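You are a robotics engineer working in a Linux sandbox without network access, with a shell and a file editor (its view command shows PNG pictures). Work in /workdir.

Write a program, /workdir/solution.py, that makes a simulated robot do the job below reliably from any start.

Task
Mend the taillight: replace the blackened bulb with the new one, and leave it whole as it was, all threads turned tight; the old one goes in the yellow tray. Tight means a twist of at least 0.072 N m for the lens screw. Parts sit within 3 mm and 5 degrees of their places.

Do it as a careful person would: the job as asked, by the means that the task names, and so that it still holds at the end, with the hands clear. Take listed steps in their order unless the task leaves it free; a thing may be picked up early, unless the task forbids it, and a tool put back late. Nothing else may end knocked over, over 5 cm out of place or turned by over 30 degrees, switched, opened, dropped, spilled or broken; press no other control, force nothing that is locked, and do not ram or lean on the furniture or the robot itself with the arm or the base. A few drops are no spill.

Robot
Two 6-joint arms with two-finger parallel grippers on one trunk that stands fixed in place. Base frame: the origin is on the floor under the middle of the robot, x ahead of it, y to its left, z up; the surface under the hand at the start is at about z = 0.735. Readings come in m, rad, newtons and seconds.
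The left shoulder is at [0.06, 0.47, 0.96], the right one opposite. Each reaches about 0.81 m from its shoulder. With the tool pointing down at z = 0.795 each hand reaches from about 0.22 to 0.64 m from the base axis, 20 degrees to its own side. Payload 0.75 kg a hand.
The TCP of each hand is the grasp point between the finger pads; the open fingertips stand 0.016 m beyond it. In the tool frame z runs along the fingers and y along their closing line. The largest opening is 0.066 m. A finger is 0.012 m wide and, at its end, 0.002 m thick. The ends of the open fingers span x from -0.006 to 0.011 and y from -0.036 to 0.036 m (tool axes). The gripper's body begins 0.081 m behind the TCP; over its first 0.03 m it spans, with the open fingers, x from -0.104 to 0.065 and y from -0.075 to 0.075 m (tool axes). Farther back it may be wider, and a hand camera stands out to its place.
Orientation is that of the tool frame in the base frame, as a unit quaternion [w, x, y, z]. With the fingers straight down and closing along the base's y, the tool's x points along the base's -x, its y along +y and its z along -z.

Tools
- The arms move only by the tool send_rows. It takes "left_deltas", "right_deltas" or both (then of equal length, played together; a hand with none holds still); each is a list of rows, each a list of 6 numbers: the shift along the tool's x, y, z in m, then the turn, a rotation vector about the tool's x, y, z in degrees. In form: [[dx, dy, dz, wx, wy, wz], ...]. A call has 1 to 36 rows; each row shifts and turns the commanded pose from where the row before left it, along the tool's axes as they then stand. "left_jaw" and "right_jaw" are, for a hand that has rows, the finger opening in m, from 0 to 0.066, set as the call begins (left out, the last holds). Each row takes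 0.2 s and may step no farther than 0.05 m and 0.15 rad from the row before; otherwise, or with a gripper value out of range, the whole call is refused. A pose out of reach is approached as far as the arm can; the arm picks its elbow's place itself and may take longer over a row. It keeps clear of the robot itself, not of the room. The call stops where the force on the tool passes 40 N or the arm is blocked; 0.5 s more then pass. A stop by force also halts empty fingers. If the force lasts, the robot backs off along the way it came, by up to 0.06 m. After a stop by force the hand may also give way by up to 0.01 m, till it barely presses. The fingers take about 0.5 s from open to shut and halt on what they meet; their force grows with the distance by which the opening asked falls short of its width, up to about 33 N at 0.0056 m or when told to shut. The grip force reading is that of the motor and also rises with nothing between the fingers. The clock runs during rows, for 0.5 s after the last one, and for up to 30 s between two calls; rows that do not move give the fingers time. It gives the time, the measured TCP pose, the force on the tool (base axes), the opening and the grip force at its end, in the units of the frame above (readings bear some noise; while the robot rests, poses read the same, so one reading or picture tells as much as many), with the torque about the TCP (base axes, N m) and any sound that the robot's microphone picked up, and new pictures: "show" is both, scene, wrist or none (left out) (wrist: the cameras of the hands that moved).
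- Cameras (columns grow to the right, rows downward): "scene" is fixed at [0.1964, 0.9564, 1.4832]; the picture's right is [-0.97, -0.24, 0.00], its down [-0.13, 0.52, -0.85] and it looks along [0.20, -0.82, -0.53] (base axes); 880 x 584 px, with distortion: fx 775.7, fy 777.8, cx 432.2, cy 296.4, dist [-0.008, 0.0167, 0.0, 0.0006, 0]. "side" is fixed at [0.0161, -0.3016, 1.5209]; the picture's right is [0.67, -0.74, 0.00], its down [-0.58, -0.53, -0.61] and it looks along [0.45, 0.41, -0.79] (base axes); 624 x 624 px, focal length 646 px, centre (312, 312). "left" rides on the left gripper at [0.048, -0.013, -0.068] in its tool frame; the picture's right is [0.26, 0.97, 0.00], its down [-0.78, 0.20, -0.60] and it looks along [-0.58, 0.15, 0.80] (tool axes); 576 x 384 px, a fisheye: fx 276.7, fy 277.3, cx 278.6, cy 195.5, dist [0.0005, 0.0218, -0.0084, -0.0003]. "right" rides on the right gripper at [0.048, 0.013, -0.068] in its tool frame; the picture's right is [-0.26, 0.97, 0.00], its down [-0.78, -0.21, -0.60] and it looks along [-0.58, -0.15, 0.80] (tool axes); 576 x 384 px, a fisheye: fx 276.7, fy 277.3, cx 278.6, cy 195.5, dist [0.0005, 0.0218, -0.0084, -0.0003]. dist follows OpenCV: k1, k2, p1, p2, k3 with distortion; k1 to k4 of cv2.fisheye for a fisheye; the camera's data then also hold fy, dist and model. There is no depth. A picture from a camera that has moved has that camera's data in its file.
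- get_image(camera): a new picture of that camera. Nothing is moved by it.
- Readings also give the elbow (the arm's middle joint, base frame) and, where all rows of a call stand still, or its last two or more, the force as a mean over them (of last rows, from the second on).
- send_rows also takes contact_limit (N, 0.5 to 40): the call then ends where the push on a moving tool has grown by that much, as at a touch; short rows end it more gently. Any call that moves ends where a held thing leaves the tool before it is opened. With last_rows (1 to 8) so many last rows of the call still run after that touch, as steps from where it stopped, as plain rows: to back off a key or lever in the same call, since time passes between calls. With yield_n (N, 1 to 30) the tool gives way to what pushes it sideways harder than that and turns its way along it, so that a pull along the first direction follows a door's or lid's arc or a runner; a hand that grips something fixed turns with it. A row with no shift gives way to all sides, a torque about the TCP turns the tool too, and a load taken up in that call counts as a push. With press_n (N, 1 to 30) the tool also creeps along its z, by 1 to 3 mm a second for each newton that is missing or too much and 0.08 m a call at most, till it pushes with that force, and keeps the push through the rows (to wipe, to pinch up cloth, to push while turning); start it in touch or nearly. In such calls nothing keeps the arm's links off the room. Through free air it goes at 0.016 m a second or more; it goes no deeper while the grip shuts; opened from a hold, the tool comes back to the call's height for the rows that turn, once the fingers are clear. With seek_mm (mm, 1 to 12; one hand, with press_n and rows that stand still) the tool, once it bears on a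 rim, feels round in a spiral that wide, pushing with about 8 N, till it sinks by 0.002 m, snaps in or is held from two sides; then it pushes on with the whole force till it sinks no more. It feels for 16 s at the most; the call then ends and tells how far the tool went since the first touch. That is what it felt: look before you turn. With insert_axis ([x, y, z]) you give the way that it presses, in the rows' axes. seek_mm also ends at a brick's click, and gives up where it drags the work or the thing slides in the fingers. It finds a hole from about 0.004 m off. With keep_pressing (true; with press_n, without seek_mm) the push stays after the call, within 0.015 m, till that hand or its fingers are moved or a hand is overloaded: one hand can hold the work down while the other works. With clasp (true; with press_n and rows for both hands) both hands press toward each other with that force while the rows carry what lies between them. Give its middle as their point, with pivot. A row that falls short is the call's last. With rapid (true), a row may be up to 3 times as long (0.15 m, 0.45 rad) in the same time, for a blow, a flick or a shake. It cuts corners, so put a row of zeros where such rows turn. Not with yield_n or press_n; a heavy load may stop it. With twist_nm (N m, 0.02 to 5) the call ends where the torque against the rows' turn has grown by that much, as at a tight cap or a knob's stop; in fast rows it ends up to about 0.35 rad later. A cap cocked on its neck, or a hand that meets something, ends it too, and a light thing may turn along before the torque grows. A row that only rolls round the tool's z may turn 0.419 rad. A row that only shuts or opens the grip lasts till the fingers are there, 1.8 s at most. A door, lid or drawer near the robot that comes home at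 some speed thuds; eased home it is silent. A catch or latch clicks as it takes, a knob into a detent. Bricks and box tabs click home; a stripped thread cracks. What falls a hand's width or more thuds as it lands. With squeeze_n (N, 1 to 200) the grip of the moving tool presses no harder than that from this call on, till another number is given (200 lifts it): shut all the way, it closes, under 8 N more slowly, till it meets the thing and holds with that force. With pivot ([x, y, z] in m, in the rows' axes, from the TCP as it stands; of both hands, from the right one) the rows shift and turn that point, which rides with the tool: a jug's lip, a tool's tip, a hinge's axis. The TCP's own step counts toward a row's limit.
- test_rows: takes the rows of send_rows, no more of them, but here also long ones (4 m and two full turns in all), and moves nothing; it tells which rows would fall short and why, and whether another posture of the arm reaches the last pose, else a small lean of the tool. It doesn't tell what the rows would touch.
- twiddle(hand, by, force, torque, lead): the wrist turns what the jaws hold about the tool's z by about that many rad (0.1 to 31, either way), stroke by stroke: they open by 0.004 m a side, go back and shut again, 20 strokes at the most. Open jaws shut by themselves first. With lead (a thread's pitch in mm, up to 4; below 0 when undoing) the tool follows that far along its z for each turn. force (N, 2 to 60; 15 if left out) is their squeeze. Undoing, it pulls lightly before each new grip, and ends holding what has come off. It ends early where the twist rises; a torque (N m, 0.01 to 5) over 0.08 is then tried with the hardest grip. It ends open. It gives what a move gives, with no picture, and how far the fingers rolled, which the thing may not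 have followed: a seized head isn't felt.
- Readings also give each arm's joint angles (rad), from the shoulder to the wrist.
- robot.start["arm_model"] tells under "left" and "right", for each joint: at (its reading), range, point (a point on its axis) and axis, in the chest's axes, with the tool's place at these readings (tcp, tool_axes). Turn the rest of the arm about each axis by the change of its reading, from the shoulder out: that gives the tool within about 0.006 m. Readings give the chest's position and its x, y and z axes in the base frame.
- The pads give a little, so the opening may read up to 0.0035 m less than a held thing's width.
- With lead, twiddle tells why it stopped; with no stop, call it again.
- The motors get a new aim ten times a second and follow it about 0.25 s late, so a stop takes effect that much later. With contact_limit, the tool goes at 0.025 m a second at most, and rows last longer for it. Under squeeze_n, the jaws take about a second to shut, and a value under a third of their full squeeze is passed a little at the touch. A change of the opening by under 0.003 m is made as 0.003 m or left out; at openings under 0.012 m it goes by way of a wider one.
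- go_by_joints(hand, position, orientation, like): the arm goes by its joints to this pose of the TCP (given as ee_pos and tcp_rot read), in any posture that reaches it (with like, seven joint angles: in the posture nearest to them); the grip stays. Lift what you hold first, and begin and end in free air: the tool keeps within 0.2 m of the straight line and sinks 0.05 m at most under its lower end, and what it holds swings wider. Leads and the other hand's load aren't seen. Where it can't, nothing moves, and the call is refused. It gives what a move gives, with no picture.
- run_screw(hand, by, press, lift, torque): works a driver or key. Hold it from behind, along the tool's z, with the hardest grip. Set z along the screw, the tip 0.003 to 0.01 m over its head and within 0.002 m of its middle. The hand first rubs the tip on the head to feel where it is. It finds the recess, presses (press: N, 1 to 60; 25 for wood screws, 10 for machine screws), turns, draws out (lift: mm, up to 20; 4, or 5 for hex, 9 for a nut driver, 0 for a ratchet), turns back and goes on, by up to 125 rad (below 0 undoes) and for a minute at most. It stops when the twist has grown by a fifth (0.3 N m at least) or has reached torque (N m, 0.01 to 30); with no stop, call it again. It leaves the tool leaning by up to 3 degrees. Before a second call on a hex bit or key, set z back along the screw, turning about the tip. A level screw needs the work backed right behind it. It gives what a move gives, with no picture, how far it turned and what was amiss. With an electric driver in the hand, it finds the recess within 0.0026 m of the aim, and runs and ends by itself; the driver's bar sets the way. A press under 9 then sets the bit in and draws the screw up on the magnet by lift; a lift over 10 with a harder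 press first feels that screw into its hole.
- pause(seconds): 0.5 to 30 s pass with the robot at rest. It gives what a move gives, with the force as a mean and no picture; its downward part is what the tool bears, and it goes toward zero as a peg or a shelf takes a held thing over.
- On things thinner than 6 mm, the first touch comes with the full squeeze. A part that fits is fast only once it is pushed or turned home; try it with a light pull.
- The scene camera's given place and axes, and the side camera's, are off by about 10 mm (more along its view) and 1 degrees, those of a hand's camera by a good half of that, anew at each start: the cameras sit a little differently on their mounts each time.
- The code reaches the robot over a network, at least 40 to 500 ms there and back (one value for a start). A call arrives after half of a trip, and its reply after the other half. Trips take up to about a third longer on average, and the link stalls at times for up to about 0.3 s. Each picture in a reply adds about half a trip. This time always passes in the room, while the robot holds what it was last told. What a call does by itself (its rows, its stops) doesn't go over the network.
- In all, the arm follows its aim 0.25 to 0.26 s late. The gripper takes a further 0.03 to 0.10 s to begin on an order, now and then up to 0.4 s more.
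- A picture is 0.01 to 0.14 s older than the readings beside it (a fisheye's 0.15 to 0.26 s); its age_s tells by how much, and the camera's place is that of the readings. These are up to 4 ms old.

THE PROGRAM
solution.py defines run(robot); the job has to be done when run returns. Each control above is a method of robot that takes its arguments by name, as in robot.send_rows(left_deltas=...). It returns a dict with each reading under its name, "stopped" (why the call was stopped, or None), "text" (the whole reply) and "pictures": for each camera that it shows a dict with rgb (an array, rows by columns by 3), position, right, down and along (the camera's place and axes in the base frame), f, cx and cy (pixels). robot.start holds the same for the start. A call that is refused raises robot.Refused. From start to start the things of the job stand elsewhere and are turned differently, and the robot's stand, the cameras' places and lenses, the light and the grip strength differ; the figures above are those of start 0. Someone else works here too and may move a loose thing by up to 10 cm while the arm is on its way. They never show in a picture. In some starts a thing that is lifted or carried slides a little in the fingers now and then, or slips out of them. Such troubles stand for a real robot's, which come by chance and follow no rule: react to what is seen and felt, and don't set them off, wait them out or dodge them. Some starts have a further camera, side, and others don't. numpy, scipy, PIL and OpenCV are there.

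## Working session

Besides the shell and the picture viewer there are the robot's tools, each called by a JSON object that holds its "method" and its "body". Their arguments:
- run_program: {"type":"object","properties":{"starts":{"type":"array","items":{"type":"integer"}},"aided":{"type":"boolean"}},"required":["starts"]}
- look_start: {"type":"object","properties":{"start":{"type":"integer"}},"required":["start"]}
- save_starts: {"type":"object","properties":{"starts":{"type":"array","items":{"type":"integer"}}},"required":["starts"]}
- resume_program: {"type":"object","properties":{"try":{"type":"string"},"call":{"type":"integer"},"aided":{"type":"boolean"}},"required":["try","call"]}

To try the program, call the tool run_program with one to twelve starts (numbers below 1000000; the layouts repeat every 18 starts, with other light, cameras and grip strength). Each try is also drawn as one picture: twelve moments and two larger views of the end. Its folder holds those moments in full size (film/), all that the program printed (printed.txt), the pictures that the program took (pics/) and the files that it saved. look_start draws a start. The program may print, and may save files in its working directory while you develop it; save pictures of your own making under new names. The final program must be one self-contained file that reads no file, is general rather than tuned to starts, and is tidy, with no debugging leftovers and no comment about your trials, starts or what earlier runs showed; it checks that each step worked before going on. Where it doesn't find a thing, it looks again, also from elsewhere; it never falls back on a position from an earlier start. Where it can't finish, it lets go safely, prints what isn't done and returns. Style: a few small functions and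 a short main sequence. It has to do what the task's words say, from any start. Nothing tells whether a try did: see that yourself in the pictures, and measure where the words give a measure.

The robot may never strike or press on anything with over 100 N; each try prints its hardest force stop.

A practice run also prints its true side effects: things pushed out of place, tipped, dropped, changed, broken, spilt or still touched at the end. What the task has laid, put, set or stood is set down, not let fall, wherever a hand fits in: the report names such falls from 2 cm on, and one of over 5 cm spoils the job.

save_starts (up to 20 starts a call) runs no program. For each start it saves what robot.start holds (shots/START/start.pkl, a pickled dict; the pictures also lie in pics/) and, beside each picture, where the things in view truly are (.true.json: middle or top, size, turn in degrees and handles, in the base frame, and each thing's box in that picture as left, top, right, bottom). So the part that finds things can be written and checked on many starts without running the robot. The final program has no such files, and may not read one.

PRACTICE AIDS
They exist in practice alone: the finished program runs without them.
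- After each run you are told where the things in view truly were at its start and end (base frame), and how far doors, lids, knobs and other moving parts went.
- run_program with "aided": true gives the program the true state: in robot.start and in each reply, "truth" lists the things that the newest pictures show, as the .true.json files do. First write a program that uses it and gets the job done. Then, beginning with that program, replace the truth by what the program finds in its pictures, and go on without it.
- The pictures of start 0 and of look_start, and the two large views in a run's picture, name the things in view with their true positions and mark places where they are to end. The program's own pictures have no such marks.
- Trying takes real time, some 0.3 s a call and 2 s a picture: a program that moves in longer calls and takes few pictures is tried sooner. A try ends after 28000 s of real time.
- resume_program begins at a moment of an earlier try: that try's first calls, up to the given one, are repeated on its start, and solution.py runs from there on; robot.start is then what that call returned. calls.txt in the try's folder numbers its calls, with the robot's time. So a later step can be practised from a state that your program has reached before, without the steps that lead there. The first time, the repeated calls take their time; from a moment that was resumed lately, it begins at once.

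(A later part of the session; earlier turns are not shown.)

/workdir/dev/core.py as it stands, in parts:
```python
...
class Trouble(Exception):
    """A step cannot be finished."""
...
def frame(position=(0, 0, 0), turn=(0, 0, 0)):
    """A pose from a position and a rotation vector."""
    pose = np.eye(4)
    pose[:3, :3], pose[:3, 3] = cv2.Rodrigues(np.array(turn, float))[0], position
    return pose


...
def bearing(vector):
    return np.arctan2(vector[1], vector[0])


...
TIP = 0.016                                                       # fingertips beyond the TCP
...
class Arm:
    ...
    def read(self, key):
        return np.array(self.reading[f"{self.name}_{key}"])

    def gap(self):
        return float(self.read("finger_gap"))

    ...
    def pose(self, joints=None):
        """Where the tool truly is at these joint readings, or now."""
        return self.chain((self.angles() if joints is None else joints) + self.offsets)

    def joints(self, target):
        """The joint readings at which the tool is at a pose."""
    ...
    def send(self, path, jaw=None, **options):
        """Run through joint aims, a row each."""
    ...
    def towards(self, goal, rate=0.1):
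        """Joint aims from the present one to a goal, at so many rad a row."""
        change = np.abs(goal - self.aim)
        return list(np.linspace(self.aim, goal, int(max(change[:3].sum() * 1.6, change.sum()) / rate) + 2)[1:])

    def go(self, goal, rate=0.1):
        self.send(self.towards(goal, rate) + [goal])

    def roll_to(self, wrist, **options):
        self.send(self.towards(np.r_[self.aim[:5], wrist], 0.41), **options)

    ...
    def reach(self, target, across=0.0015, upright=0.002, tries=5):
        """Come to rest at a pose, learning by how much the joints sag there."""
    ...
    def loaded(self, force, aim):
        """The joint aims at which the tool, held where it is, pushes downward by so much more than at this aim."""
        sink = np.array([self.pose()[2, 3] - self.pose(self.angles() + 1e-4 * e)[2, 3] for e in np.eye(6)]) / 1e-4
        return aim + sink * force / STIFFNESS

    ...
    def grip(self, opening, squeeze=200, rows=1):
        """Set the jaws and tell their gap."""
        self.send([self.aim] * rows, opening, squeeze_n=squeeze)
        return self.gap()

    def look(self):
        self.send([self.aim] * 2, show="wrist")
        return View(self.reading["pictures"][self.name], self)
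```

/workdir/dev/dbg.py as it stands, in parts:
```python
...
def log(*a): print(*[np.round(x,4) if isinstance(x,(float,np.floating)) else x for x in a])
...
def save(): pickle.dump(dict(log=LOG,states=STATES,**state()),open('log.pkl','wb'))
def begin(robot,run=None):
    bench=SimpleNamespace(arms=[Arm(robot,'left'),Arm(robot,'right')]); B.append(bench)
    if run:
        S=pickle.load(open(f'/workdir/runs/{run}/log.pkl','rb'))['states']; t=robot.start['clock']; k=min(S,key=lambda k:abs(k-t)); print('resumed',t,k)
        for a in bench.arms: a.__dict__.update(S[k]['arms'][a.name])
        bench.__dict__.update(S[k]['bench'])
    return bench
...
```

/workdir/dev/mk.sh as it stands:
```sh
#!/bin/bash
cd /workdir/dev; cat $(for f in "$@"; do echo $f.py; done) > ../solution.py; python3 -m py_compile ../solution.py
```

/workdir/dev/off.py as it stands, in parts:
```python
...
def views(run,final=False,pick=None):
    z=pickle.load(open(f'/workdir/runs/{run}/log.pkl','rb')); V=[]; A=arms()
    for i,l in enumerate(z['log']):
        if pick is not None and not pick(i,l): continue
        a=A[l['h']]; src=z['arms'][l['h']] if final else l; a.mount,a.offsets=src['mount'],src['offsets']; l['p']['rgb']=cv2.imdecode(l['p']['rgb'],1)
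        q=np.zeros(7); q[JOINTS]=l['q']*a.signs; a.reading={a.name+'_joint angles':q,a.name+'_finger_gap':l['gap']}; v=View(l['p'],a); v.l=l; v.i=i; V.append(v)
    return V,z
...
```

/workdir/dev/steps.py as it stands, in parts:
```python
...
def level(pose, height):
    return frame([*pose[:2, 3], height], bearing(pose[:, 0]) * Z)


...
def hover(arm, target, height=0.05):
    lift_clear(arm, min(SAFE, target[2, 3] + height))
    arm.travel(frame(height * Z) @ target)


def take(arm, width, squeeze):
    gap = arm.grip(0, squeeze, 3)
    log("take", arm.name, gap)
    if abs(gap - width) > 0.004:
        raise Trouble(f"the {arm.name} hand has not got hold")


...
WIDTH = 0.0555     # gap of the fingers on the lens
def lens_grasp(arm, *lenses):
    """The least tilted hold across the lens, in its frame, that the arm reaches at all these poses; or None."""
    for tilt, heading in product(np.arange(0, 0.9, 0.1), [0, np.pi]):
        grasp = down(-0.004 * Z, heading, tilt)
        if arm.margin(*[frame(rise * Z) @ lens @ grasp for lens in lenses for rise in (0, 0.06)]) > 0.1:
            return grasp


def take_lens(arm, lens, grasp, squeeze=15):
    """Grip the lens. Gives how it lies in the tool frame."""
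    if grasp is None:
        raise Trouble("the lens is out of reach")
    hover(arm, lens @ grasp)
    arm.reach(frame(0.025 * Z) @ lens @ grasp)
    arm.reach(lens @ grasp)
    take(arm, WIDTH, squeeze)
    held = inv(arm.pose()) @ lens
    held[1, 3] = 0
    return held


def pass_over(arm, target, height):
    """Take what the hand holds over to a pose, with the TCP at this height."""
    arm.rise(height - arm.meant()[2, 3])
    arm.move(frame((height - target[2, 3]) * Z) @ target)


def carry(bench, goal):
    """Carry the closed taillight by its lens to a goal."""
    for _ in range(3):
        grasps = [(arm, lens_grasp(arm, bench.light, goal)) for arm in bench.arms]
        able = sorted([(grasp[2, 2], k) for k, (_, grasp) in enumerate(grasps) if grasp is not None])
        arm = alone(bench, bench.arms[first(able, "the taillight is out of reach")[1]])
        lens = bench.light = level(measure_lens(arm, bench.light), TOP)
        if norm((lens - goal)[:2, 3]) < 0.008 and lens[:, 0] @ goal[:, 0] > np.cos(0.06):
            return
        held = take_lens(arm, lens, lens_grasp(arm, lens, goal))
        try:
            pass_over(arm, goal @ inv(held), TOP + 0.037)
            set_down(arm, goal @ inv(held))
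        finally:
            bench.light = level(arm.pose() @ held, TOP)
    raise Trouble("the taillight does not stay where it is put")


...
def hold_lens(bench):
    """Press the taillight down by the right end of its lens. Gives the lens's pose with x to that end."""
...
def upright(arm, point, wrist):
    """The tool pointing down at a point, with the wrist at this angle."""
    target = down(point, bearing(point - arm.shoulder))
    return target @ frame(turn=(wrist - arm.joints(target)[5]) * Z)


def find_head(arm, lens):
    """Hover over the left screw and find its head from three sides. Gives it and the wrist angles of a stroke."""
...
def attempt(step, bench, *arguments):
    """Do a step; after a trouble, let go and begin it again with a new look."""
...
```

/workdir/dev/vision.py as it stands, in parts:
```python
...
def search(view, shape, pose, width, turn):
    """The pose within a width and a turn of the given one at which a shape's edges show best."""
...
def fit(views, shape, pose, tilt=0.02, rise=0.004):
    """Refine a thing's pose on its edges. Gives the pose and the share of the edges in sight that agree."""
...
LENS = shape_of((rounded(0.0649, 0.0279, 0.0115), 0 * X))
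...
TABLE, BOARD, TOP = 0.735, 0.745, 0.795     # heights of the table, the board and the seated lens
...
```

```bash
cd /workdir/dev; cp steps.py steps_v2.py; python3 - <<'E'
s=open('steps.py').read()
old=s[s.index('def take_lens('):s.index('def pass_over(')]
new='''def take_lens(arm, lens, grasp, squeeze=15):
    """Grip the lens after a last look at it. Gives how it lies in the tool frame."""
    if grasp is None:
        raise Trouble("the lens is out of reach")
    hover(arm, lens @ grasp, 0.07)
    arm.reach(frame(0.04 * Z) @ lens @ grasp, 0.003, 0.004)
    view = arm.look()
    seen, share = fit([view], LENS, search(view, LENS, lens, 0.008, 0.07))
    log("pre", arm.name, share, (seen - lens)[:3, 3] * 1e3, np.degrees(bearing(seen[:, 0]) - bearing(lens[:, 0])))
    if share < 0.55:
        raise Trouble("the lens is not where it was")
    lens = level(seen, seen[2, 3])
    arm.reach(frame(0.022 * Z) @ lens @ grasp)
    arm.reach(lens @ grasp)
    take(arm, WIDTH, squeeze)
    held = inv(arm.pose()) @ lens
    held[1, 3] = 0
    return held


'''
s=s.replace(old,new).replace("pass_over(arm, goal @ inv(held), TOP + 0.037)","pass_over(arm, goal @ inv(held), TOP + 0.041)").replace("for rise in (0, 0.06)]) > 0.1","for rise in (0, 0.07)]) > 0.1")
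open('steps.py','w').write(s)
E
cat > t12.py <<'E'
def yaw(a):
    t=a.robot.get_image(camera='left').get('truth') or []; p=a.pose()[:2,3]
    s=[x for x in t if x['name']=='lens screw' and norm(np.array(x['centre'][:2])-p)<0.06]; l=[x for x in t if 'red tail' in x['name']]
    return (s[0]['yaw']-l[0]['yaw']) if s and l else np.nan
def series(arm,head,span,plan,y0,ecc=0.001,ease=2,tag=''):
    target = upright(arm, np.r_[head[:2], TOP + TIP], span[0]) @ frame(-ecc * X)
    arm.roll_to(span[0], jaw=0.018)
    arm.reach(frame(0.004 * Z) @ target, 0.001, 0.002, 6)
    lifted, pressed, eased = (arm.loaded(force, arm.joints(target) + arm.sag) for force in (-3.5, 8, ease))
    W=np.eye(6)[5]; out=[]
    for a,b,rate,twist in plan:
        arm.send(arm.towards(np.r_[lifted[:5],arm.aim[5]],0.41)*2,0.018); arm.roll_to(lifted[5]+a); arm.send([pressed+a*W]*2)
        arm.send([pressed+a*W]*4+[eased+a*W],0,squeeze_n=200); stop=''; g=arm.read('grip_force')
        try: arm.send([*(eased+np.outer(np.linspace(a,b,int(abs(b-a)/rate)+2)[1:],W))],**({'twist_nm':twist} if twist else {}))
        except Trouble as e: stop='S' if 'tw' in str(e) or 'torque' in str(e) else str(e)[22:70]
        out.append('%s%.0f%s'%('%g:'%twist if twist else '',(yaw(arm)-y0+180)%360-180,stop)+('' if arm.gap()>0.007 else '!'))
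        arm.grip(0.018)
    print(tag,' '.join(out),'G',g); arm.go(np.r_[lifted[:5],arm.aim[5]])
def run(robot):
    bench=begin(robot); L,R=bench.arms
    try:
        home,spot=attempt(get_ready,bench); attempt(carry,bench,spot); lens=hold_lens(bench)
        head,span=find_head(L,lens); y0=yaw(L); D=span[1]-span[0]; T=(0,D,0.41,None); U=(D,0,0.41,None); print('y0',y0,'D',np.degrees(D))
        series(L,head,span,[T]*4+[U,T,T,T],y0,tag='fast')
        series(L,head,span,[(1.4,0,0.41,None)]+[(0,1.6,0.05,t) for t in(0.02,0.04,0.06,0.072,0.085,0.1)],y0,tag='twist')
        series(L,head,span,[U,T]+[(0,0.9,0.1,None)]*3,y0,tag='slow')
        series(L,head,span,[U,T,T,T,T],y0,ease=8,tag='press')
        series(L,head,span,[U,T,T,T,T],y0,ease=-1,tag='light')
    except Trouble as e: print('TROUBLE',e)
    finally: save()
E
./mk.sh core vision steps dbg t12
```

```text
(no output)
```

{"method": "run_program", "body": {"starts": [100,101,102,103,104,106,107,108], "aided": true}}

```text
start 100: the program ran to its end; ended at 556 s after 360 calls; force stops 0; side effects: tail lens is still touched; picture: runs/050_start100/film.png
truly, at the start (base frame, m): taillight body middle [0.396, -0.02, 0.767], turned -95.0 degrees; red tail lens middle [0.402, -0.02, 0.773], turned -95.0 degrees; new bulb middle [0.314, -0.125, 0.754], turned -45.0 degrees; lens screw middle [0.407, 0.025, 0.787], turned -95.0 degrees; lens screw middle [0.398, -0.066, 0.787], turned -95.0 degrees; yellow tray top [0.378, 0.202, 0.749], turned -88.0 degrees; orange cross screwdriver middle [0.238, -0.142, 0.76], turned -88.0 degrees; taillight parts board middle [0.324, 0.001, 0.746], turned -88.0 degrees; yellow tray middle [0.378, 0.202, 0.76], turned -88.0 degrees; yellow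 patch lead middle [0.464, -0.465, 0.737]; yellow plug middle [0.559, -0.429, 0.741], turned -90.0 degrees
truly, at the end (base frame, m): taillight body middle [0.282, 0.051, 0.767], turned -91.0 degrees; red tail lens middle [0.288, 0.051, 0.773], turned -91.0 degrees; new bulb middle [0.314, -0.125, 0.754], turned -45.0 degrees; lens screw middle [0.289, 0.097, 0.787], turned -120.0 degrees; lens screw middle [0.287, 0.005, 0.787], turned -91.0 degrees; yellow tray top [0.378, 0.202, 0.749], turned -88.0 degrees; taillight parts board middle [0.324, 0.0, 0.746], turned -88.0 degrees; orange cross screwdriver middle [0.238, -0.142, 0.76], turned -88.0 degrees; yellow tray middle [0.378, 0.202, 0.76], turned -88.0 degrees; taillight leaflet middle [0.699, 0.084, 0.868], turned -87.0 degrees
== get_ready 0.0
calibrate left 0.9545 [1.4114 2.7107 0.3508] [ 0.      0.0046 -0.1508  0.899  -0.5325 -1.2983] [0.6553 0.7224 0.6721 0.5331 0.8395 1.1188 0.3666 0.5451] [ 0.4082 -0.0183] -95.1194
calibrate right 0.9811 [-0.5592 -0.175   0.7552] [-0.     -0.2741  0.3981  1.0223 -1.3824  3.4591] [0.8388 0.6706 0.5068 0.269  0.5603 0.884  0.3127] [ 0.4026 -0.0171] -94.7832
align [-0.2412 -0.443 ]
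== carry 122.7
lens right 0.8917 [ 0.4063 -0.0192  0.7945] -95.3193 [0.3101 0.3126]
pre right 0.9726 [-0.1504  0.1582 -0.2567] 0.1471
take right 0.0553
set [-1.287  -2.175  -3.0354] 0.0553
lens left 0.7885 [0.2904 0.0503 0.7938] -89.9954 [-0.0932  0.6628]
lens right 0.7962 [0.2908 0.0501 0.7942] -89.6249 [ 0.1838 -0.8131]
pre right 0.9091 [ 1.4151  0.7276 -0.6424] -0.8161
take right 0.0551
head [1.6032 0.633  0.0503] 0.0683 [0.6899 0.6545 0.4442]
y0 0.0 D 150.0346292943151
fast -93 -106 -113 -118 25 -22 -27 -28 G 33.3
twist 30 0.02:10S 0.04:8S 0.06:-15S 0.072:-22S 0.085:-28S 0.1:-34 G 33.2
slow 25 -23 -25 -26 -27 G 33.0
press 120 -17 -26 -27stopped in row 7 (left hand): the held thing lef! -92 G 33.0
light 35 -23 -26 -28 -29 G 32.9

start 101: the program ran to its end; ended at 577 s after 407 calls; force stops 0; side effects: tail lens is still touched; picture: runs/050_start101/film.png
truly, at the start (base frame, m): taillight body middle [0.358, -0.022, 0.767], turned -68.0 degrees; red tail lens middle [0.364, -0.02, 0.773], turned -68.0 degrees; new bulb middle [0.265, -0.055, 0.754], turned -92.0 degrees; lens screw middle [0.347, 0.023, 0.787], turned -68.0 degrees; lens screw middle [0.381, -0.063, 0.787], turned -68.0 degrees; yellow tray top [0.39, 0.152, 0.749], turned -93.0 degrees; yellow tray middle [0.39, 0.152, 0.76], turned -93.0 degrees; orange cross screwdriver middle [0.224, -0.181, 0.76], turned -93.0 degrees; taillight parts board middle [0.321, -0.045, 0.746], turned -93.0 degrees; orange work shirt middle [0.539, 0.445, 0.781], its own corners (two of the hem, then the upper outer ends) [[0.499, 0.485, 0.737], [0.433, 0.41, 0.737], [0.555, 0.385, 0.736], [0.463, 0.551, 0.736]], the middle of its top edge [0.54, 0.447, 0.737], 12% lying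 open; taillight leaflet middle [0.672, -0.089, 0.868], turned -99.0 degrees
truly, at the end (base frame, m): taillight body middle [0.273, 0.116, 0.767], turned -89.0 degrees; red tail lens middle [0.279, 0.116, 0.773], turned -89.0 degrees; new bulb middle [0.266, -0.055, 0.754], turned -92.0 degrees; lens screw middle [0.279, 0.162, 0.787], turned 99.0 degrees; lens screw middle [0.28, 0.07, 0.787], turned -89.0 degrees; yellow tray top [0.39, 0.152, 0.749], turned -93.0 degrees; yellow tray middle [0.39, 0.152, 0.76], turned -93.0 degrees; taillight parts board middle [0.321, -0.045, 0.746], turned -93.0 degrees; orange cross screwdriver middle [0.225, -0.181, 0.76], turned -93.0 degrees; orange work shirt middle [0.539, 0.445, 0.781], its own corners (two of the hem, then the upper outer ends) [[0.499, 0.485, 0.737], [0.433, 0.41, 0.737], [0.555, 0.385, 0.736], [0.463, 0.551, 0.736]], the middle of its top edge [0.54, 0.447, 0.737], 12% lying open; taillight leaflet middle [0.683, -0.085, 0.868], turned -97.0 degrees
== get_ready 0.0
calibrate left 0.9324 [-3.3848  0.4172  3.793 ] [ 0.      0.3752 -0.3361  0.5486 -0.5674  2.2202] [0.1411 0.6872 0.4877 0.6963 0.3681 0.3259 0.2418] [ 0.3679 -0.019 ] -68.7316
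calibrate right 0.979 [-5.7307  1.9429 -1.0075] [-0.     -0.2533  0.7066 -0.7934 -0.2776 -2.9174] [0.4629 0.3018 0.4276 0.4831 1.3457 0.0655] [ 0.364  -0.0227] -68.97
align [-0.563   0.1172]
== carry 180.2
lens left 0.8924 [ 0.3629 -0.0215  0.7939] -69.3003 [0.3939 0.4547]
pre left 1.0 [-0.5938 -1.1319 -1.4577] -0.0829
take left 0.0552
set [-0.1411  0.0333 -0.7764] 0.0552
lens left 0.8562 [0.2753 0.1161 0.7942] -89.76 [0.354  0.0197]
lens right 0.8497 [0.275  0.1167 0.795 ] -88.8207 [ 0.444  -1.1576]
pre right 0.8636 [-0.3225  0.0029  0.3462] -0.1956
take right 0.0552
head [ 1.9398 -0.3304 -1.3234] 0.1596 [0.6256 0.7355 0.4223]
y0 0.0 D 148.90842529223337
fast -100 -116 -121 -126 -67 -100 -111 -116 G 32.9
twist -74 0.02:-75S 0.04:-108S 0.06:-122S 0.072:-141 0.085:-149S 0.1:-149stopped in row 31 (left hand): the held thing le! G 32.7
slow -148! -148! -151 -154 -157 G 33.2
press -154stopped in row 5 (left hand): the held thing lef! -154! -158 -162 -165 G 33.4
light -164! -165! -167 -170 -172 G 33.0

start 102: the program ran to its end; ended at 611 s after 358 calls; force stops 0; side effects: tail lens is still touched; picture: runs/050_start102/film.png
truly, at the start (base frame, m): taillight body middle [0.318, -0.045, 0.767], turned -105.0 degrees; red tail lens middle [0.324, -0.047, 0.773], turned -105.0 degrees; new bulb middle [0.496, -0.201, 0.754], turned 125.0 degrees; lens screw middle [0.337, -0.002, 0.787], turned -105.0 degrees; lens screw middle [0.312, -0.091, 0.787], turned -105.0 degrees; yellow tray top [0.44, 0.087, 0.749], turned -89.0 degrees; orange cross screwdriver middle [0.294, -0.255, 0.76], turned -89.0 degrees; taillight parts board middle [0.382, -0.114, 0.746], turned -89.0 degrees; yellow tray middle [0.44, 0.087, 0.76], turned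 -89.0 degrees; taillight leaflet middle [0.74, -0.021, 0.868], turned -91.0 degrees; yellow plug middle [0.609, -0.529, 0.741], turned -90.0 degrees; yellow patch lead middle [0.514, -0.565, 0.737]
truly, at the end (base frame, m): taillight body middle [0.319, 0.032, 0.767], turned -90.0 degrees; red tail lens middle [0.326, 0.031, 0.774], turned -90.0 degrees; new bulb middle [0.496, -0.201, 0.754], turned 125.0 degrees; lens screw middle [0.326, 0.077, 0.787], turned 103.0 degrees; lens screw middle [0.326, -0.015, 0.787], turned -90.0 degrees; yellow tray top [0.44, 0.087, 0.749], turned -89.0 degrees; taillight parts board middle [0.382, -0.114, 0.746], turned -89.0 degrees; yellow tray middle [0.44, 0.087, 0.76], turned -89.0 degrees; orange cross screwdriver middle [0.294, -0.255, 0.76], turned -89.0 degrees; taillight leaflet middle [0.74, -0.021, 0.868], turned -91.0 degrees
== get_ready 0.0
calibrate left 0.8973 [ 2.2372  1.9276 -2.4044] [-0.      0.015   0.0594 -0.8048 -1.2579 -1.0784] [0.5453 0.4596 0.6526 0.1893 0.3647 0.268  0.2478] [ 0.3258 -0.0488] -105.0484
calibrate right 0.9568 [-0.3238 -2.0708  7.338 ] [-0.     -0.3838  0.4832 -2.2674 -1.7201 -2.0727] [0.263  0.2903 0.5681 0.716  0.2899 0.5514 0.2113] [ 0.3342 -0.0528] -105.8426
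align [0.1407 0.9707]
== carry 134.3
lens left 0.8447 [ 0.3268 -0.0478  0.7934] -105.0481 [0.5968 1.2215]
pre left 0.974 [-0.3149 -1.0437 -1.4593] 0.1745
take left 0.0554
set [0.4671 1.1612 1.8493] 0.0554
lens left 0.8408 [0.329  0.0281 0.7943] -89.6666 [1.0396 0.2244]
lens right 0.7197 [0.329  0.0274 0.7933] -89.5192 [-0.3511 -0.3716]
pre right 0.7955 [ 0.0599  0.7073 -0.6259] -0.1985
take right 0.055
head [ 1.5434  0.8289 -1.0402] 0.1688 [0.591  0.6054 0.4693]
y0 0.0 D 152.1696879660228
fast -93 -102stopped in row 6 (left hand): the held thing lef! -111stopped in row 7 (left hand): the held thing lef! -111! -111! -111! -110! -111! G 25.2
twist -110stopped in row 3 (left hand): the held thing lef! 0.02:-109! 0.04:-109! 0.06:-109! 0.072:-113S 0.085:-117S 0.1:-137 G 32.6
slow -136stopped in row 5 (left hand): the held thing lef! -139 -144 -148 -151 G 33.3
press -150stopped in row 4 (left hand): the held thing lef! -154 -158 -161 -165 G 32.7
light -161stopped in row 7 (left hand): the held thing lef! -160stopped in row 5 (left hand): the held thing lef! -162 -165 -168 G 33.1

start 103: the program ran to its end; ended at 500 s after 364 calls; force stops 0; side effects: tail lens is still touched; picture: runs/050_start103/film.png
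truly, at the start (base frame, m): taillight body middle [0.383, 0.029, 0.767], turned -73.0 degrees; red tail lens middle [0.389, 0.031, 0.773], turned -73.0 degrees; new bulb middle [0.563, -0.096, 0.754], turned 5.0 degrees; lens screw middle [0.375, 0.075, 0.787], turned -73.0 degrees; lens screw middle [0.402, -0.013, 0.787], turned -73.0 degrees; yellow tray top [0.474, 0.186, 0.749], turned -84.0 degrees; orange cross screwdriver middle [0.36, -0.168, 0.76], turned -84.0 degrees; yellow tray middle [0.474, 0.186, 0.76], turned -84.0 degrees; taillight parts board middle [0.435, -0.019, 0.746], turned -84.0 degrees
truly, at the end (base frame, m): taillight body middle [0.335, 0.086, 0.767], turned -87.0 degrees; red tail lens middle [0.341, 0.087, 0.773], turned -87.0 degrees; new bulb middle [0.563, -0.096, 0.754], turned 5.0 degrees; lens screw middle [0.339, 0.133, 0.787], turned 130.0 degrees; lens screw middle [0.344, 0.041, 0.787], turned -87.0 degrees; yellow tray top [0.474, 0.186, 0.749], turned -84.0 degrees; taillight parts board middle [0.435, -0.019, 0.746], turned -84.0 degrees; yellow tray middle [0.474, 0.186, 0.76], turned -84.0 degrees; orange cross screwdriver middle [0.36, -0.168, 0.76], turned -84.0 degrees; taillight leaflet middle [0.779, 0.036, 0.868], turned -88.0 degrees
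== get_ready 0.0
calibrate left 0.9243 [-8.8275  2.1261  7.8911] [-0.      0.3364  0.0182  1.3053  0.8609 -3.9043] [0.3365 0.5679 0.4799 0.6698 0.1021 0.5109 0.1153] [0.3875 0.0334] -72.6214
calibrate right 0.9716 [ 3.4789 -3.0577  5.1573] [ 0.     -0.1236  0.2742 -1.4191  2.9568  1.0202] [0.7104 0.2479 0.3437 0.3974 0.8545 0.0998 0.3513] [0.3832 0.0276] -71.9659
align [-0.8038  0.2176]
== carry 116.4
lens left 0.8067 [0.3818 0.029  0.7941] -73.6011 [0.552  0.9303]
pre left 0.9857 [-0.1165 -0.1948 -2.1636] 0.2709
take left 0.0554
set [-0.1641  0.2685 -1.5723] 0.0554
lens left 0.8311 [0.347  0.0816 0.7933] -89.9525 [1.3736 0.9053]
lens right 0.8137 [0.347  0.0795 0.7938] -88.1225 [-0.4784 -0.272 ]
pre right 0.8182 [-0.6836  0.5643 -1.5428] -0.7322
take right 0.0551
head [ 3.1382  1.3279 -0.7879] 0.4481 [0.5932 0.685  0.4818]
y0 0.0 D 159.12802261545494
fast -99 -122stopped in row 7 (left hand): the held thing lef! -124 -129 -128! -131 -131stopped in row 6 (left hand): the held thing lef! -132stopped in row 7 (left hand): the held thing lef! G 33.0
twist -127 0.02:-127S 0.04:-129S 0.06:-128S 0.072:-128S 0.085:-129S 0.1:-135S G 33.0
slow -133! -134! -138 -143 -146 G 33.2
press -145! -147stopped in row 7 (left hand): the held thing lef! -146! -146! -145! G 25.9
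light -145! -144! -143! -143! -143! G 26.3

start 104: the program ran to its end; ended at 557 s after 367 calls; force stops 0; side effects: tail lens is still touched; picture: runs/050_start104/film.png
truly, at the start (base frame, m): taillight body middle [0.322, 0.07, 0.767], turned -133.0 degrees; red tail lens middle [0.327, 0.066, 0.773], turned -133.0 degrees; new bulb middle [0.445, -0.13, 0.754], turned 13.0 degrees; lens screw middle [0.359, 0.099, 0.787], turned -133.0 degrees; lens screw middle [0.295, 0.032, 0.787], turned -133.0 degrees; yellow tray top [0.442, 0.22, 0.749], turned -89.0 degrees; yellow tray middle [0.442, 0.22, 0.76], turned -89.0 degrees; taillight parts board middle [0.385, 0.019, 0.746], turned -89.0 degrees; orange cross screwdriver middle [0.298, -0.122, 0.76], turned -89.0 degrees; taillight leaflet middle [0.699, -0.006, 0.868], turned -74.0 degrees
truly, at the end (base frame, m): taillight body middle [0.359, 0.061, 0.767], turned -94.0 degrees; red tail lens middle [0.366, 0.06, 0.774], turned -94.0 degrees; new bulb middle [0.445, -0.13, 0.754], turned 13.0 degrees; lens screw middle [0.368, 0.106, 0.787], turned 141.0 degrees; lens screw middle [0.363, 0.014, 0.787], turned -93.0 degrees; yellow tray top [0.442, 0.22, 0.749], turned -89.0 degrees; taillight parts board middle [0.385, 0.019, 0.746], turned -89.0 degrees; orange cross screwdriver middle [0.298, -0.122, 0.76], turned -89.0 degrees; yellow tray middle [0.442, 0.22, 0.76], turned -89.0 degrees; taillight leaflet middle [0.699, -0.006, 0.868], turned -74.0 degrees
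== get_ready 0.0
calibrate left 0.9189 [  2.3654  -2.6642 -15.2762] [ 0.      0.0166 -0.0586 -0.5089 -0.8087 -0.8892] [0.4438 0.6634 0.7028 0.3554 0.2501 0.4688 0.4058] [0.3293 0.0653] -133.691
calibrate right 0.9681 [ 2.4594 -3.3202 -2.0748] [ 0.      0.109  -0.0895 -1.8701 -1.5455 -1.2505] [0.8146 0.5607 0.7735 0.8284 0.2785 0.3262 0.4017 2.1578] [0.3377 0.0614] -133.9494
align [0.0498 0.8525]
== carry 116.5
lens left 0.8712 [0.3292 0.0649 0.7936] -133.9519 [-0.339   0.5807]
pre left 0.8831 [ 0.4857  0.323  -0.0998] 0.3115
take left 0.0552
set [-0.1017  1.2594 -1.1076] 0.0552
lens left 0.8627 [0.3561 0.0638 0.794 ] -89.8229 [0.5634 0.6348]
lens right 0.707 [0.3554 0.0629 0.793 ] -89.2497 [-1.8253 -0.6191]
pre right 0.8864 [ 1.6119  0.8897 -0.0183] -0.6169
take right 0.0552
head [ 1.2302  0.6308 -1.1479] 0.3643 [0.5837 0.6781 0.3843]
y0 0.0 D 156.8118463009545
fast -95 -116stopped in row 7 (left hand): the held thing lef! -120 -126 -11 -100 -103stopped in row 7 (left hand): the held thing lef! -103! G 22.6
twist -103! 0.02:-103! 0.04:-103! 0.06:-103! 0.072:-103! 0.085:-103! 0.1:-128 G 29.1
slow -128! -128! -128! -128! -128! G 23.1
press -128! -127! -127! -127! -126! G 22.4
light -126! -126! -126! -126! -125! G 22.5

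start 106: the program ran to its end; ended at 571 s after 360 calls; force stops 0; side effects: tail lens is still touched; picture: runs/050_start106/film.png
truly, at the start (base frame, m): taillight body middle [0.328, 0.012, 0.767], turned -88.0 degrees; red tail lens middle [0.334, 0.012, 0.773], turned -88.0 degrees; new bulb middle [0.489, -0.167, 0.754], turned 31.0 degrees; lens screw middle [0.332, 0.058, 0.787], turned -88.0 degrees; lens screw middle [0.336, -0.034, 0.787], turned -88.0 degrees; yellow tray top [0.425, 0.113, 0.749], turned -86.0 degrees; yellow tray middle [0.425, 0.113, 0.76], turned -86.0 degrees; orange cross screwdriver middle [0.3, -0.237, 0.76], turned -86.0 degrees; taillight parts board middle [0.379, -0.091, 0.746], turned -86.0 degrees; taillight leaflet middle [0.727, -0.099, 0.868], turned -88.0 degrees
truly, at the end (base frame, m): taillight body middle [0.295, 0.033, 0.767], turned -90.0 degrees; red tail lens middle [0.302, 0.033, 0.773], turned -90.0 degrees; new bulb middle [0.489, -0.167, 0.754], turned 31.0 degrees; lens screw middle [0.302, 0.079, 0.787], turned 69.0 degrees; lens screw middle [0.302, -0.013, 0.787], turned -89.0 degrees; yellow tray top [0.425, 0.113, 0.749], turned -86.0 degrees; taillight parts board middle [0.379, -0.091, 0.746], turned -86.0 degrees; yellow tray middle [0.425, 0.113, 0.76], turned -86.0 degrees; orange cross screwdriver middle [0.3, -0.237, 0.76], turned -86.0 degrees; taillight leaflet middle [0.727, -0.099, 0.868], turned -88.0 degrees
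== get_ready 0.0
calibrate left 0.8544 [ 4.0708  2.0466 -0.8152] [ 0.     -0.0731  0.0595 -3.1171 -0.5713 -0.6466] [0.7952 0.8021 0.9227 0.5896 0.6188 0.3633] [0.3267 0.0025] -87.7306
calibrate right 0.9622 [ 0.206  -3.604  -0.3946] [ 0.     -0.0857 -0.2731 -2.7517 -1.5618  2.8368] [0.637  0.3859 0.5224 0.7082 0.3805 0.3863 0.106 ] [0.3485 0.0055] -89.4855
align [1.668  0.9843]
== carry 124.3
lens left 0.7407 [0.3398 0.011  0.7933] -85.9061 [-1.4459  1.3385]
pre left 0.9487 [-0.2495 -0.136   0.2373] -0.1187
take left 0.0554
set [0.4919 1.3615 0.3405] 0.0554
lens left 0.7593 [0.3215 0.0269 0.7943] -90.0553 [-0.6967  1.1383]
lens right 0.7308 [0.3212 0.0262 0.7935] -92.3947 [ 0.1361 -0.3655]
pre right 0.8409 [ 0.3134  0.5759 -0.9894] -0.0096
take right 0.0551
head [-0.4204 -0.3468 -0.1966] 0.4681 [0.6674 0.5998 0.4205]
y0 0.0 D 153.97377785848576
fast -93 -107 -124 -128 -124stopped in row 7 (left hand): the held thing lef! -129 -134 -135 G 33.1
twist -127 0.02:-127S 0.04:-126S 0.06:-134S 0.072:-156S 0.085:179 0.1:163 G 32.8
slow 165stopped in row 4 (left hand): the held thing lef! 166! 162 160 158 G 32.5
press 159! 159! 157! 155stopped in row 7 (left hand): the held thing lef! 156! G 26.3
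light 156! 156! 157! 158! 158! G 25.8

start 107: the program ran to its end; ended at 564 s after 370 calls; force stops 0; side effects: tail lens is still touched; picture: runs/050_start107/film.png
truly, at the start (base frame, m): taillight body middle [0.482, -0.084, 0.767], turned -84.0 degrees; red tail lens middle [0.489, -0.083, 0.773], turned -84.0 degrees; new bulb middle [0.467, -0.23, 0.754], turned 58.0 degrees; lens screw middle [0.484, -0.038, 0.787], turned -84.0 degrees; lens screw middle [0.494, -0.129, 0.787], turned -84.0 degrees; yellow tray top [0.49, 0.074, 0.749], turned -90.0 degrees; yellow tray middle [0.49, 0.074, 0.76], turned -90.0 degrees; orange cross screwdriver middle [0.338, -0.265, 0.76], turned -90.0 degrees; taillight parts board middle [0.429, -0.125, 0.746], turned -90.0 degrees
truly, at the end (base frame, m): taillight body middle [0.361, 0.025, 0.767], turned -89.0 degrees; red tail lens middle [0.367, 0.025, 0.773], turned -89.0 degrees; new bulb middle [0.467, -0.23, 0.754], turned 58.0 degrees; lens screw middle [0.367, 0.071, 0.787], turned 97.0 degrees; lens screw middle [0.367, -0.021, 0.787], turned -89.0 degrees; yellow tray top [0.49, 0.075, 0.749], turned -90.0 degrees; taillight parts board middle [0.429, -0.125, 0.746], turned -90.0 degrees; yellow tray middle [0.49, 0.075, 0.76], turned -90.0 degrees; orange cross screwdriver middle [0.338, -0.265, 0.76], turned -90.0 degrees; taillight leaflet middle [0.758, -0.009, 0.868], turned -96.0 degrees
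== get_ready 0.0
calibrate left 0.9398 [2.8436 2.0389 1.1382] [-0.      0.309  -0.223  -0.0085 -1.7879  2.5665] [0.5641 0.9368 1.0592 0.5639 0.315  1.0306 0.4008 0.4169] [ 0.4946 -0.0854] -84.1235
calibrate right 0.95 [2.7505 5.5355 1.8557] [ 0.      0.1046 -0.1499 -2.3326 -0.7678  0.5283] [0.469  0.7118 0.6559 0.7151 0.3868 0.4512 0.3655] [ 0.4965 -0.0894] -84.0317
align [-0.0965  0.4249]
== carry 126.9
lens right 0.6647 [ 0.493  -0.0866  0.7935] -83.9294 [-1.0652 -0.7176]
pre right 0.8553 [ 0.5719  0.6174 -1.3048] 0.2292
take right 0.0552
set [ 0.4311 -1.0731 -0.9918] 0.0552
lens left 0.7736 [0.3647 0.0253 0.7935] -90.2866 [-0.0215  1.0588]
lens right 0.7888 [0.3646 0.0242 0.7931] -89.8268 [-0.4078 -0.2415]
pre right 0.9205 [ 1.4116  0.4995 -0.739 ] -0.0629
take right 0.0552
head [ 2.5842  1.5479 -1.037 ] 0.2947 [0.5229 0.6256 0.5245]
y0 0.0 D 151.99946805368953
fast -28 -30stopped in row 7 (left hand): the held thing lef! -34! -34 -34stopped in row 7 (left hand): the held thing lef! -109 -128 -133 G 32.3
twist -55 0.02:-61S 0.04:-62S 0.06:-72S 0.072:-83S 0.085:-127 0.1:-159 G 33.0
slow -158stopped in row 4 (left hand): the held thing lef! -157! -162 -166 -171 G 33.4
press -106 -144 -152 -156stopped in row 7 (left hand): the held thing lef! -161 G 32.9
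light -162stopped in row 3 (left hand): the held thing lef! -165 -167 -170 -174 G 33.0

start 108: the program ran to its end; ended at 569 s after 372 calls; force stops 0; side effects: tail lens is still touched; picture: runs/050_start108/film.png
truly, at the start (base frame, m): taillight body middle [0.442, -0.035, 0.767], turned -112.0 degrees; red tail lens middle [0.448, -0.037, 0.773], turned -112.0 degrees; new bulb middle [0.343, -0.149, 0.754], turned 124.0 degrees; lens screw middle [0.465, 0.005, 0.787], turned -112.0 degrees; lens screw middle [0.431, -0.08, 0.787], turned -112.0 degrees; yellow tray top [0.442, 0.173, 0.749], turned -90.0 degrees; orange cross screwdriver middle [0.29, -0.166, 0.76], turned -90.0 degrees; taillight parts board middle [0.381, -0.027, 0.746], turned -90.0 degrees; taillight leaflet middle [0.706, -0.094, 0.868], turned -107.0 degrees; yellow tray middle [0.442, 0.173, 0.76], turned -90.0 degrees; yellow patch lead middle [0.514, -0.515, 0.737]; yellow plug middle [0.609, -0.479, 0.741], turned -90.0 degrees
truly, at the end (base frame, m): taillight body middle [0.352, 0.023, 0.767], turned -90.0 degrees; red tail lens middle [0.358, 0.023, 0.773], turned -90.0 degrees; new bulb middle [0.344, -0.149, 0.754], turned 124.0 degrees; lens screw middle [0.358, 0.069, 0.787], turned 87.0 degrees; lens screw middle [0.358, -0.023, 0.787], turned -90.0 degrees; yellow tray top [0.443, 0.173, 0.749], turned -90.0 degrees; taillight parts board middle [0.381, -0.027, 0.746], turned -90.0 degrees; yellow tray middle [0.443, 0.173, 0.76], turned -90.0 degrees; orange cross screwdriver middle [0.29, -0.166, 0.76], turned -90.0 degrees; taillight leaflet middle [0.706, -0.094, 0.868], turned -107.0 degrees
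== get_ready 0.0
calibrate left 0.9484 [ 1.5224  2.4957 -2.4112] [-0.     -0.1014  0.637   2.1637 -2.1319  1.9613] [0.76   0.7268 0.7606 0.4872 0.4405 1.3226 0.1537 0.4377] [ 0.4574 -0.0313] -111.2016
calibrate right 0.9743 [-2.6882 -2.5468  2.7102] [ 0.      0.0622  0.178  -2.6759 -1.5406 -0.5318] [0.5142 0.78   0.359  0.9441 0.4404 0.3628 0.227 ] [ 0.4586 -0.0452] -112.4997
align [-0.8482  1.1492]
== carry 130.8
lens right 0.8846 [ 0.4493 -0.0369  0.7937] -111.2807 [0.3489 0.0338]
pre right 0.831 [0.4493 0.0968 0.3191] -0.0594
take right 0.0552
set [-0.1667  0.6099  1.067 ] 0.0552
lens left 0.8571 [0.3568 0.0278 0.7927] -90.596 [0.1789 0.8615]
lens right 0.7806 [0.3561 0.0266 0.7949] -90.0119 [1.4034 0.3737]
pre right 0.8636 [ 0.7023  0.4597 -0.2042] -0.3923
take right 0.055
head [ 0.9047  1.1901 -1.3199] 0.231 [0.6186 0.6669 0.4966]
y0 0.0 D 152.19521749234107
fast -94 -125 -133 -140 -138stopped in row 5 (left hand): the held thing lef! -142 -146 -150 G 33.0
twist -145 0.02:-142S 0.04:-140S 0.06:-140S 0.072:-145S 0.085:-148S 0.1:-156S G 33.2
slow -155stopped in row 4 (left hand): the held thing lef! -154! -158 -161 -165 G 33.7
press -164! -168 -172 -176 -180 G 32.9
light -179! -179! 178 177! 176! G 32.3
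```

```bash
cd /workdir/runs; ls -l --time-style=full-iso 050*/printed.txt
```

```text
-rw-r--r-- 1 agent agent 1140 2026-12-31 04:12:09.933619986 +0000 050_start100/printed.txt
-rw-r--r-- 1 agent agent 1205 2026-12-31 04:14:41.830645880 +0000 050_start101/printed.txt
-rw-r--r-- 1 agent agent 1462 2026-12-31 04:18:15.910822374 +0000 050_start102/printed.txt
-rw-r--r-- 1 agent agent 1321 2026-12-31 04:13:42.113561582 +0000 050_start103/printed.txt
-rw-r--r-- 1 agent agent 1236 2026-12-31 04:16:53.521570732 +0000 050_start104/printed.txt
-rw-r--r-- 1 agent agent 1244 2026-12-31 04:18:09.993574388 +0000 050_start106/printed.txt
-rw-r--r-- 1 agent agent 1362 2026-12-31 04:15:09.985565782 +0000 050_start107/printed.txt
-rw-r--r-- 1 agent agent 1226 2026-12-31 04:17:40.743639931 +0000 050_start108/printed.txt
```

```bash
cd /workdir
for s in 7 17 1; do echo "--- $s"; grep -n -A22 "== undo_screw" runs/047_start$s/printed.txt | cut -c1-420 | grep -v "^--" | head -48; done
```

```text
--- 7
11:== undo_screw 170.1
12-lens right 0.8039 [0.3194 0.0339 0.7938] -89.6739 [ 0.4762 -1.0082]
13-take right 0.0551
14-head [ 1.5573  0.75   -0.8096] 0.2659 [0.6571 0.6082 0.5188]
15-(7.8 10 -0.02) (7.8 5 0.01) (7.8 16 -0.03) (7.8 12 0.02) (7.8 12 -0.03) (7.8 14 -0.06) (7.8 9 -0.02) (7.8 16 -0.01) (7.8 9 0.04) (7.8 12 0.02) (7.8 10 -0.04) (7.8 9 -0.01) (7.8 9 0.01) (7.8 7 0.06) (7.8 5 0.01) (7.8 12 -0.05) head [ 0.5043 -0.1048  4.6033] 0.3677 [0.6816 0.6293 0.5174]
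16-(7.8 9 0.02) (7.8 10 -0.01) (7.8 12 -0.04) (7.8 9 0.01) (7.8 10 -0.01) (7.8 9 0.01) (7.8 9 0.02) == carry 389.1
17-lens left 0.7208 [0.3203 0.034  0.7934] -89.2585 [ 0.0987 -0.0188]
18-take left 0.0551
19-set [-0.1178  0.1671  0.4814] 0.0551
20-lens left 0.8543 [0.32   0.036  0.7943] 90.2 [ 0.567  -0.0158]
21:== undo_screw 440.2
22-lens right 0.8947 [0.3194 0.0358 0.7948] 90.0119 [ 1.2561 -0.0248]
23-take right 0.0551
24-head [ 1.0725  0.1211 -1.4088] 0.2476 [0.6877 0.6513 0.5786]
25-(7.8 7 0.02) (7.8 10 -0.06) (7.8 9 0.00) (7.8 7 0.00) (7.8 3 0.05) (7.8 10 -0.05) (7.8 9 -0.02) (7.8 10 -0.06) (7.8 7 0.03) (7.8 5 -0.03) (7.8 7 -0.06) (7.8 10 -0.03) (7.8 9 -0.05) (7.8 5 -0.03) (7.8 5 -0.03) (7.8 9 -0.05) (7.8 2 -0.10) (7.8 5 0.00) head [ 2.215  -2.4544  3.2649] 0.0854 [0.6873 0.6106 0.5411]
26-(7.8 5 0.01) undo_screw: the left arm stopped: stopped in row 12 (left hand): the held thing left the tool; the commanded pose is now the measured one
27:== undo_screw 641.5
28-lens right 0.9085 [0.3193 0.0346 0.7944] 89.6712 [ 1.132  -0.1934]
29-take right 0.0551
30-head [1.1176 0.8486 3.4862] 0.1445 [0.6936 0.612  0.5403]
31-undo_screw: the left arm stopped: stopped in row 11 (left hand): the held thing left the tool; the commanded pose is now the measured one
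32-TROUBLE undo_screw
--- 17
12:== undo_screw 194.1
13-lens right 0.7548 [0.3641 0.0248 0.7936] -89.8907 [-0.1137 -0.7763]
14-take right 0.0551
15-head [ 2.0166  0.2626 -0.7461] 0.4818 [0.4904 0.6456 0.4042]
16-(8.0 10 -0.03) (7.8 7 -0.05) (7.8 10 -0.07) (8.0 3 0.02) (7.8 12 -0.03) (7.8 9 -0.01) (7.8 5 0.03) (7.8 10 -0.02) (7.8 2 0.03) (7.8 7 0.03) (7.8 7 0.01) (8.0 10 0.01) (7.8 10 0.00) (7.8 10 0.01) (8.0 7 0.03) (7.8 16 -0.02) head [ 0.7426 -2.3372  4.2396] 0.3317 [0.5114 0.6346 0.3713]
17-(7.8 3 0.04) (8.0 9 0.01) (8.0 9 -0.05) (8.0 12 0.03) (7.8 10 0.00) (7.8 10 -0.02) (8.0 7 0.02) (7.8 7 0.03) == carry 431.9
18-lens left 0.8 [0.3645 0.0215 0.793 ] -88.4638 [-0.868   1.0486]
19-take left 0.0553
20-set [-0.3403 -0.1632  0.4535] 0.0553
21-lens left 0.8 [0.3659 0.0259 0.7946] 90.5135 [ 0.8225 -0.9459]
22:== undo_screw 482.1
23-lens right 0.9045 [0.366  0.0256 0.794 ] 90.1967 [ 0.4333 -0.0768]
24-take right 0.0551
25-head [ 0.6832  0.3473 -0.4658] 0.0237 [0.5276 0.6875 0.3855]
26-(8.0 10 0.03) (7.8 6 0.02) (7.8 3 0.01) (8.0 11 -0.02) (7.8 6 0.00) (7.8 11 -0.01) (7.8 8 -0.03) (7.8 4 -0.03) (8.0 4 0.03) (7.8 8 -0.04) (7.8 10 -0.05) (8.0 6 0.02) (7.8 6 -0.02) (7.8 8 0.01) (8.0 8 0.03) head [ 1.3992 -2.2977  4.2262] 0.1011 [0.4877 0.6669 0.3614]
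27-(7.8 11 0.00) (7.8 11 0.00) (8.0 15 -0.04) (8.0 10 -0.03) (7.8 10 0.00) (7.8 11 -0.02) (8.0 13 -0.01) (7.8 10 -0.06) == take_off_lens 713.4
28-lens left 0.7532 [0.368  0.0228 0.7935] 91.9316 [-0.2085  0.1602]
29-take left 0.0553
30-set [ 2.6166 -2.5848  5.7194] 0.0553
31-== discard_bulb 772.0
32-body left 0.1993 [0.3539 0.0389 0.7941] 90.7804 [0.5664 0.2688]
33-body left 0.7662 [0.354  0.0891 0.7938] 90.4153 [0.6854 0.3695]
34-body right 0.4248 [0.3541 0.0892 0.7921] 90.6142 [-0.7994 -0.2737]
35-body right 0.7237 [0.354  0.0889 0.7931] 90.5515 [-0.1157 -0.1079]
36-pinned r t 833.6 [0.3538 0.07   0.7689] F [ 2.1  1.9 15.2] gap 0.0496 
37-take left 0.0217
38-pinch l t 850.6 [0.3535 0.0929 0.7858] F [-1.5  1.   0.9] gap 0.0217 
39-8 [ 0.0042 -0.0054  0.0123] [ 0.2  0.3 -4. ] 0.0217 [0.3593, 0.0697, 0.774] [-1.4, 1.1, 21.0]
40-12 [ 0.007  -0.0104  0.0242] [-1.2 -0.5 -4.6] 0.0217 [0.3597, 0.0698, 0.7735] [-1.7, -1.7, 29.4]
41-set [ 0.6944 -0.4407  3.3592] 0.0215
42-== fit_bulb 902.1
43-body right 0.0746 [0.3669 0.1001 0.7957] 94.1675 [-0.2968  0.0253]
44-body right 0.0728 [0.3433 0.2034 0.8008] -40.3528 [-0.9667 -1.2337]
--- 1
11:== undo_screw 182.6
12-lens right 0.8228 [0.3451 0.0559 0.7931] -75.5666 [-0.0535 -0.7755]
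13-take right 0.0555
14-head [ 0.5064  9.6375 -0.4861] 0.4023 [0.1402 0.6867 0.3937]
15-(8.0 9 0.04) (8.0 8 0.07) (8.0 9 0.06) (8.0 8 0.03) (8.0 11 0.02) (8.0 11 0.03) (8.0 8 0.02) (8.0 6 0.05) (8.0 8 0.07) (8.0 11 0.09) (8.0 6 0.04) (8.0 8 0.04) (8.0 9 0.05) (8.0 4 0.03) (8.0 4 0.01) (8.0 8 0.04) head [2.9613 8.3941 6.6335] 1.6565 [0.0353 0.0386 0.1885]
16-undo_screw: a screw's head cannot be made out
17:== undo_screw 388.0
18-lens right 0.6391 [0.3433 0.067  0.7936] -79.2713 [-0.0464  0.5742]
19-take right 0.0555
20-head [ 0.9148 -0.5291  3.7942] 0.1521 [0.5332 0.7359 0.3178]
21-(8.0 9 0.06) (8.0 3 -0.01) (8.0 3 0.02) (8.0 7 -0.04) (8.0 7 -0.02) (8.0 5 0.05) (8.0 9 0.03) (8.0 10 -0.01) (8.0 9 0.06) (8.0 10 0.05) == carry 525.5
22-lens left 0.7468 [0.342  0.0667 0.7941] -83.5397 [0.3992 0.3133]
23-take left 0.0555
24-set [ 0.2464 -0.3113  0.3265] 0.0555
25-lens left 0.7843 [0.3465 0.0528 0.7943] 101.4189 [-0.6819  0.043 ]
26:== undo_screw 579.6
27-lens right 0.764 [0.3468 0.0532 0.7927] 104.1374 [-0.9058 -0.2062]
28-take right 0.0334
29-undo_screw: the right hand has not got hold
30:== undo_screw 624.2
31-lens right 0.3889 [0.3602 0.0488 0.7996] 98.8637 [-2.8231 -0.8341]
32-lens right 0.7702 [0.3714 0.0561 0.7939] -70.0515 [-0.4242  0.9457]
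33-take right 0.0
34-undo_screw: the right hand has not got hold
35-TROUBLE undo_screw
```

```bash
cd /workdir/dev; head -3 ../runs/049_start7/calls.txt | cut -c1-150; grep -n "664.1" ../runs/047_start7/calls.txt | cut -c1-150; cat > v1.py <<'E'
from off import *
V,z=views('047_start6',pick=lambda i,l: 'fit_bulb' in l['tag'] or 'discard_bulb' in l['tag'])
for v in V: print(v.i,v.l['h'],v.l['t'],v.l['tag'][:4])
E
python3 v1.py; cat mont.py
```

```text
1 1.6 s go_by_joints
2 2.4 s send_rows
3 3.9 s go_by_joints
364:364 664.1 s send_rows
64 left 817.0 ['look_at', 'vantages', 'find_tray', 'discard_bulb']
65 left 821.3 ['look_at', 'close_views', 'measure_body', 'discard_bulb']
66 left 825.2 ['look_at', 'close_views', 'measure_body', 'discard_bulb']
67 right 834.7 ['look_at', 'close_views', 'measure_body', 'pull_bulb']
68 right 838.5 ['look_at', 'close_views', 'measure_body', 'pull_bulb']
69 left 892.5 ['discard_bulb', 'attempt', 'attempt', 'run']
70 left 906.1 ['discard_bulb', 'attempt', 'attempt', 'run']
71 left 926.8 ['look_at', 'discard_bulb', 'attempt', 'attempt']
72 left 935.3 ['look_at', 'discard_bulb', 'attempt', 'attempt']
73 right 944.1 ['look_at', 'close_views', 'measure_body', 'fit_bulb']
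74 right 948.0 ['look_at', 'close_views', 'measure_body', 'fit_bulb']
75 right 953.5 ['look_at', 'vantages', 'measure_body', 'fit_bulb']
76 right 956.4 ['look_at', 'vantages', 'measure_body', 'fit_bulb']
77 right 960.8 ['look_at', 'close_views', 'measure_body', 'fit_bulb']
78 right 964.7 ['look_at', 'close_views', 'measure_body', 'fit_bulb']
79 right 970.1 ['look_at', 'vantages', 'measure_body', 'fit_bulb']
80 right 978.6 ['look_at', 'close_views', 'measure_body', 'fit_bulb']
81 right 982.5 ['look_at', 'close_views', 'measure_body', 'fit_bulb']
82 right 987.8 ['look_at', 'vantages', 'measure_body', 'fit_bulb']
83 right 992.1 ['look_at', 'close_views', 'measure_body', 'fit_bulb']
84 right 996.0 ['look_at', 'close_views', 'measure_body', 'fit_bulb']
85 right 1002.6 ['look_at', 'vantages', 'find_bulb', 'fit_bulb']
86 right 1007.6 ['look_at', 'close_views', 'measure_bulb', 'find_bulb']
87 right 1011.5 ['look_at', 'close_views', 'measure_bulb', 'find_bulb']
88 right 1015.3 ['look_at', 'close_views', 'measure_bulb', 'find_bulb']
89 right 1047.1 ['fit_bulb', 'attempt', 'attempt', 'run']
90 left 1050.3 ['fit_bulb', 'attempt', 'attempt', 'run']
91 left 1052.9 ['fit_bulb', 'attempt', 'attempt', 'run']
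92 left 1057.7 ['fit_bulb', 'attempt', 'attempt', 'run']
93 left 1070.5 ['fit_bulb', 'attempt', 'attempt', 'run']
94 right 1076.6 ['look_at', 'close_views', 'measure_body', 'fit_bulb']
95 right 1080.4 ['look_at', 'close_views', 'measure_body', 'fit_bulb']
import sys,cv2,numpy as np
def mont(ims,cols,scale=1,out='/workdir/view/a.png',labels=None):
    ims=[cv2.resize(i,None,fx=scale,fy=scale,interpolation=cv2.INTER_CUBIC if scale>1 else cv2.INTER_AREA) for i in ims]
    H=max(i.shape[0] for i in ims); W=max(i.shape[1] for i in ims)
    rows=(len(ims)+cols-1)//cols; o=np.zeros((rows*H,cols*W,3),np.uint8)
    for k,i in enumerate(ims):
        o[k//cols*H:k//cols*H+i.shape[0],k%cols*W:k%cols*W+i.shape[1]]=i
        if labels: cv2.putText(o,str(labels[k]),(k%cols*W+4,k//cols*H+16),0,0.55,(0,255,0),1,cv2.LINE_AA)
    cv2.imwrite(out,o)
if __name__=='__main__':
    mont([cv2.imread(f) for f in sys.argv[3:]],int(sys.argv[1]),float(sys.argv[2]),labels=[f.split('/')[-1][:-4] for f in sys.argv[3:]])
```

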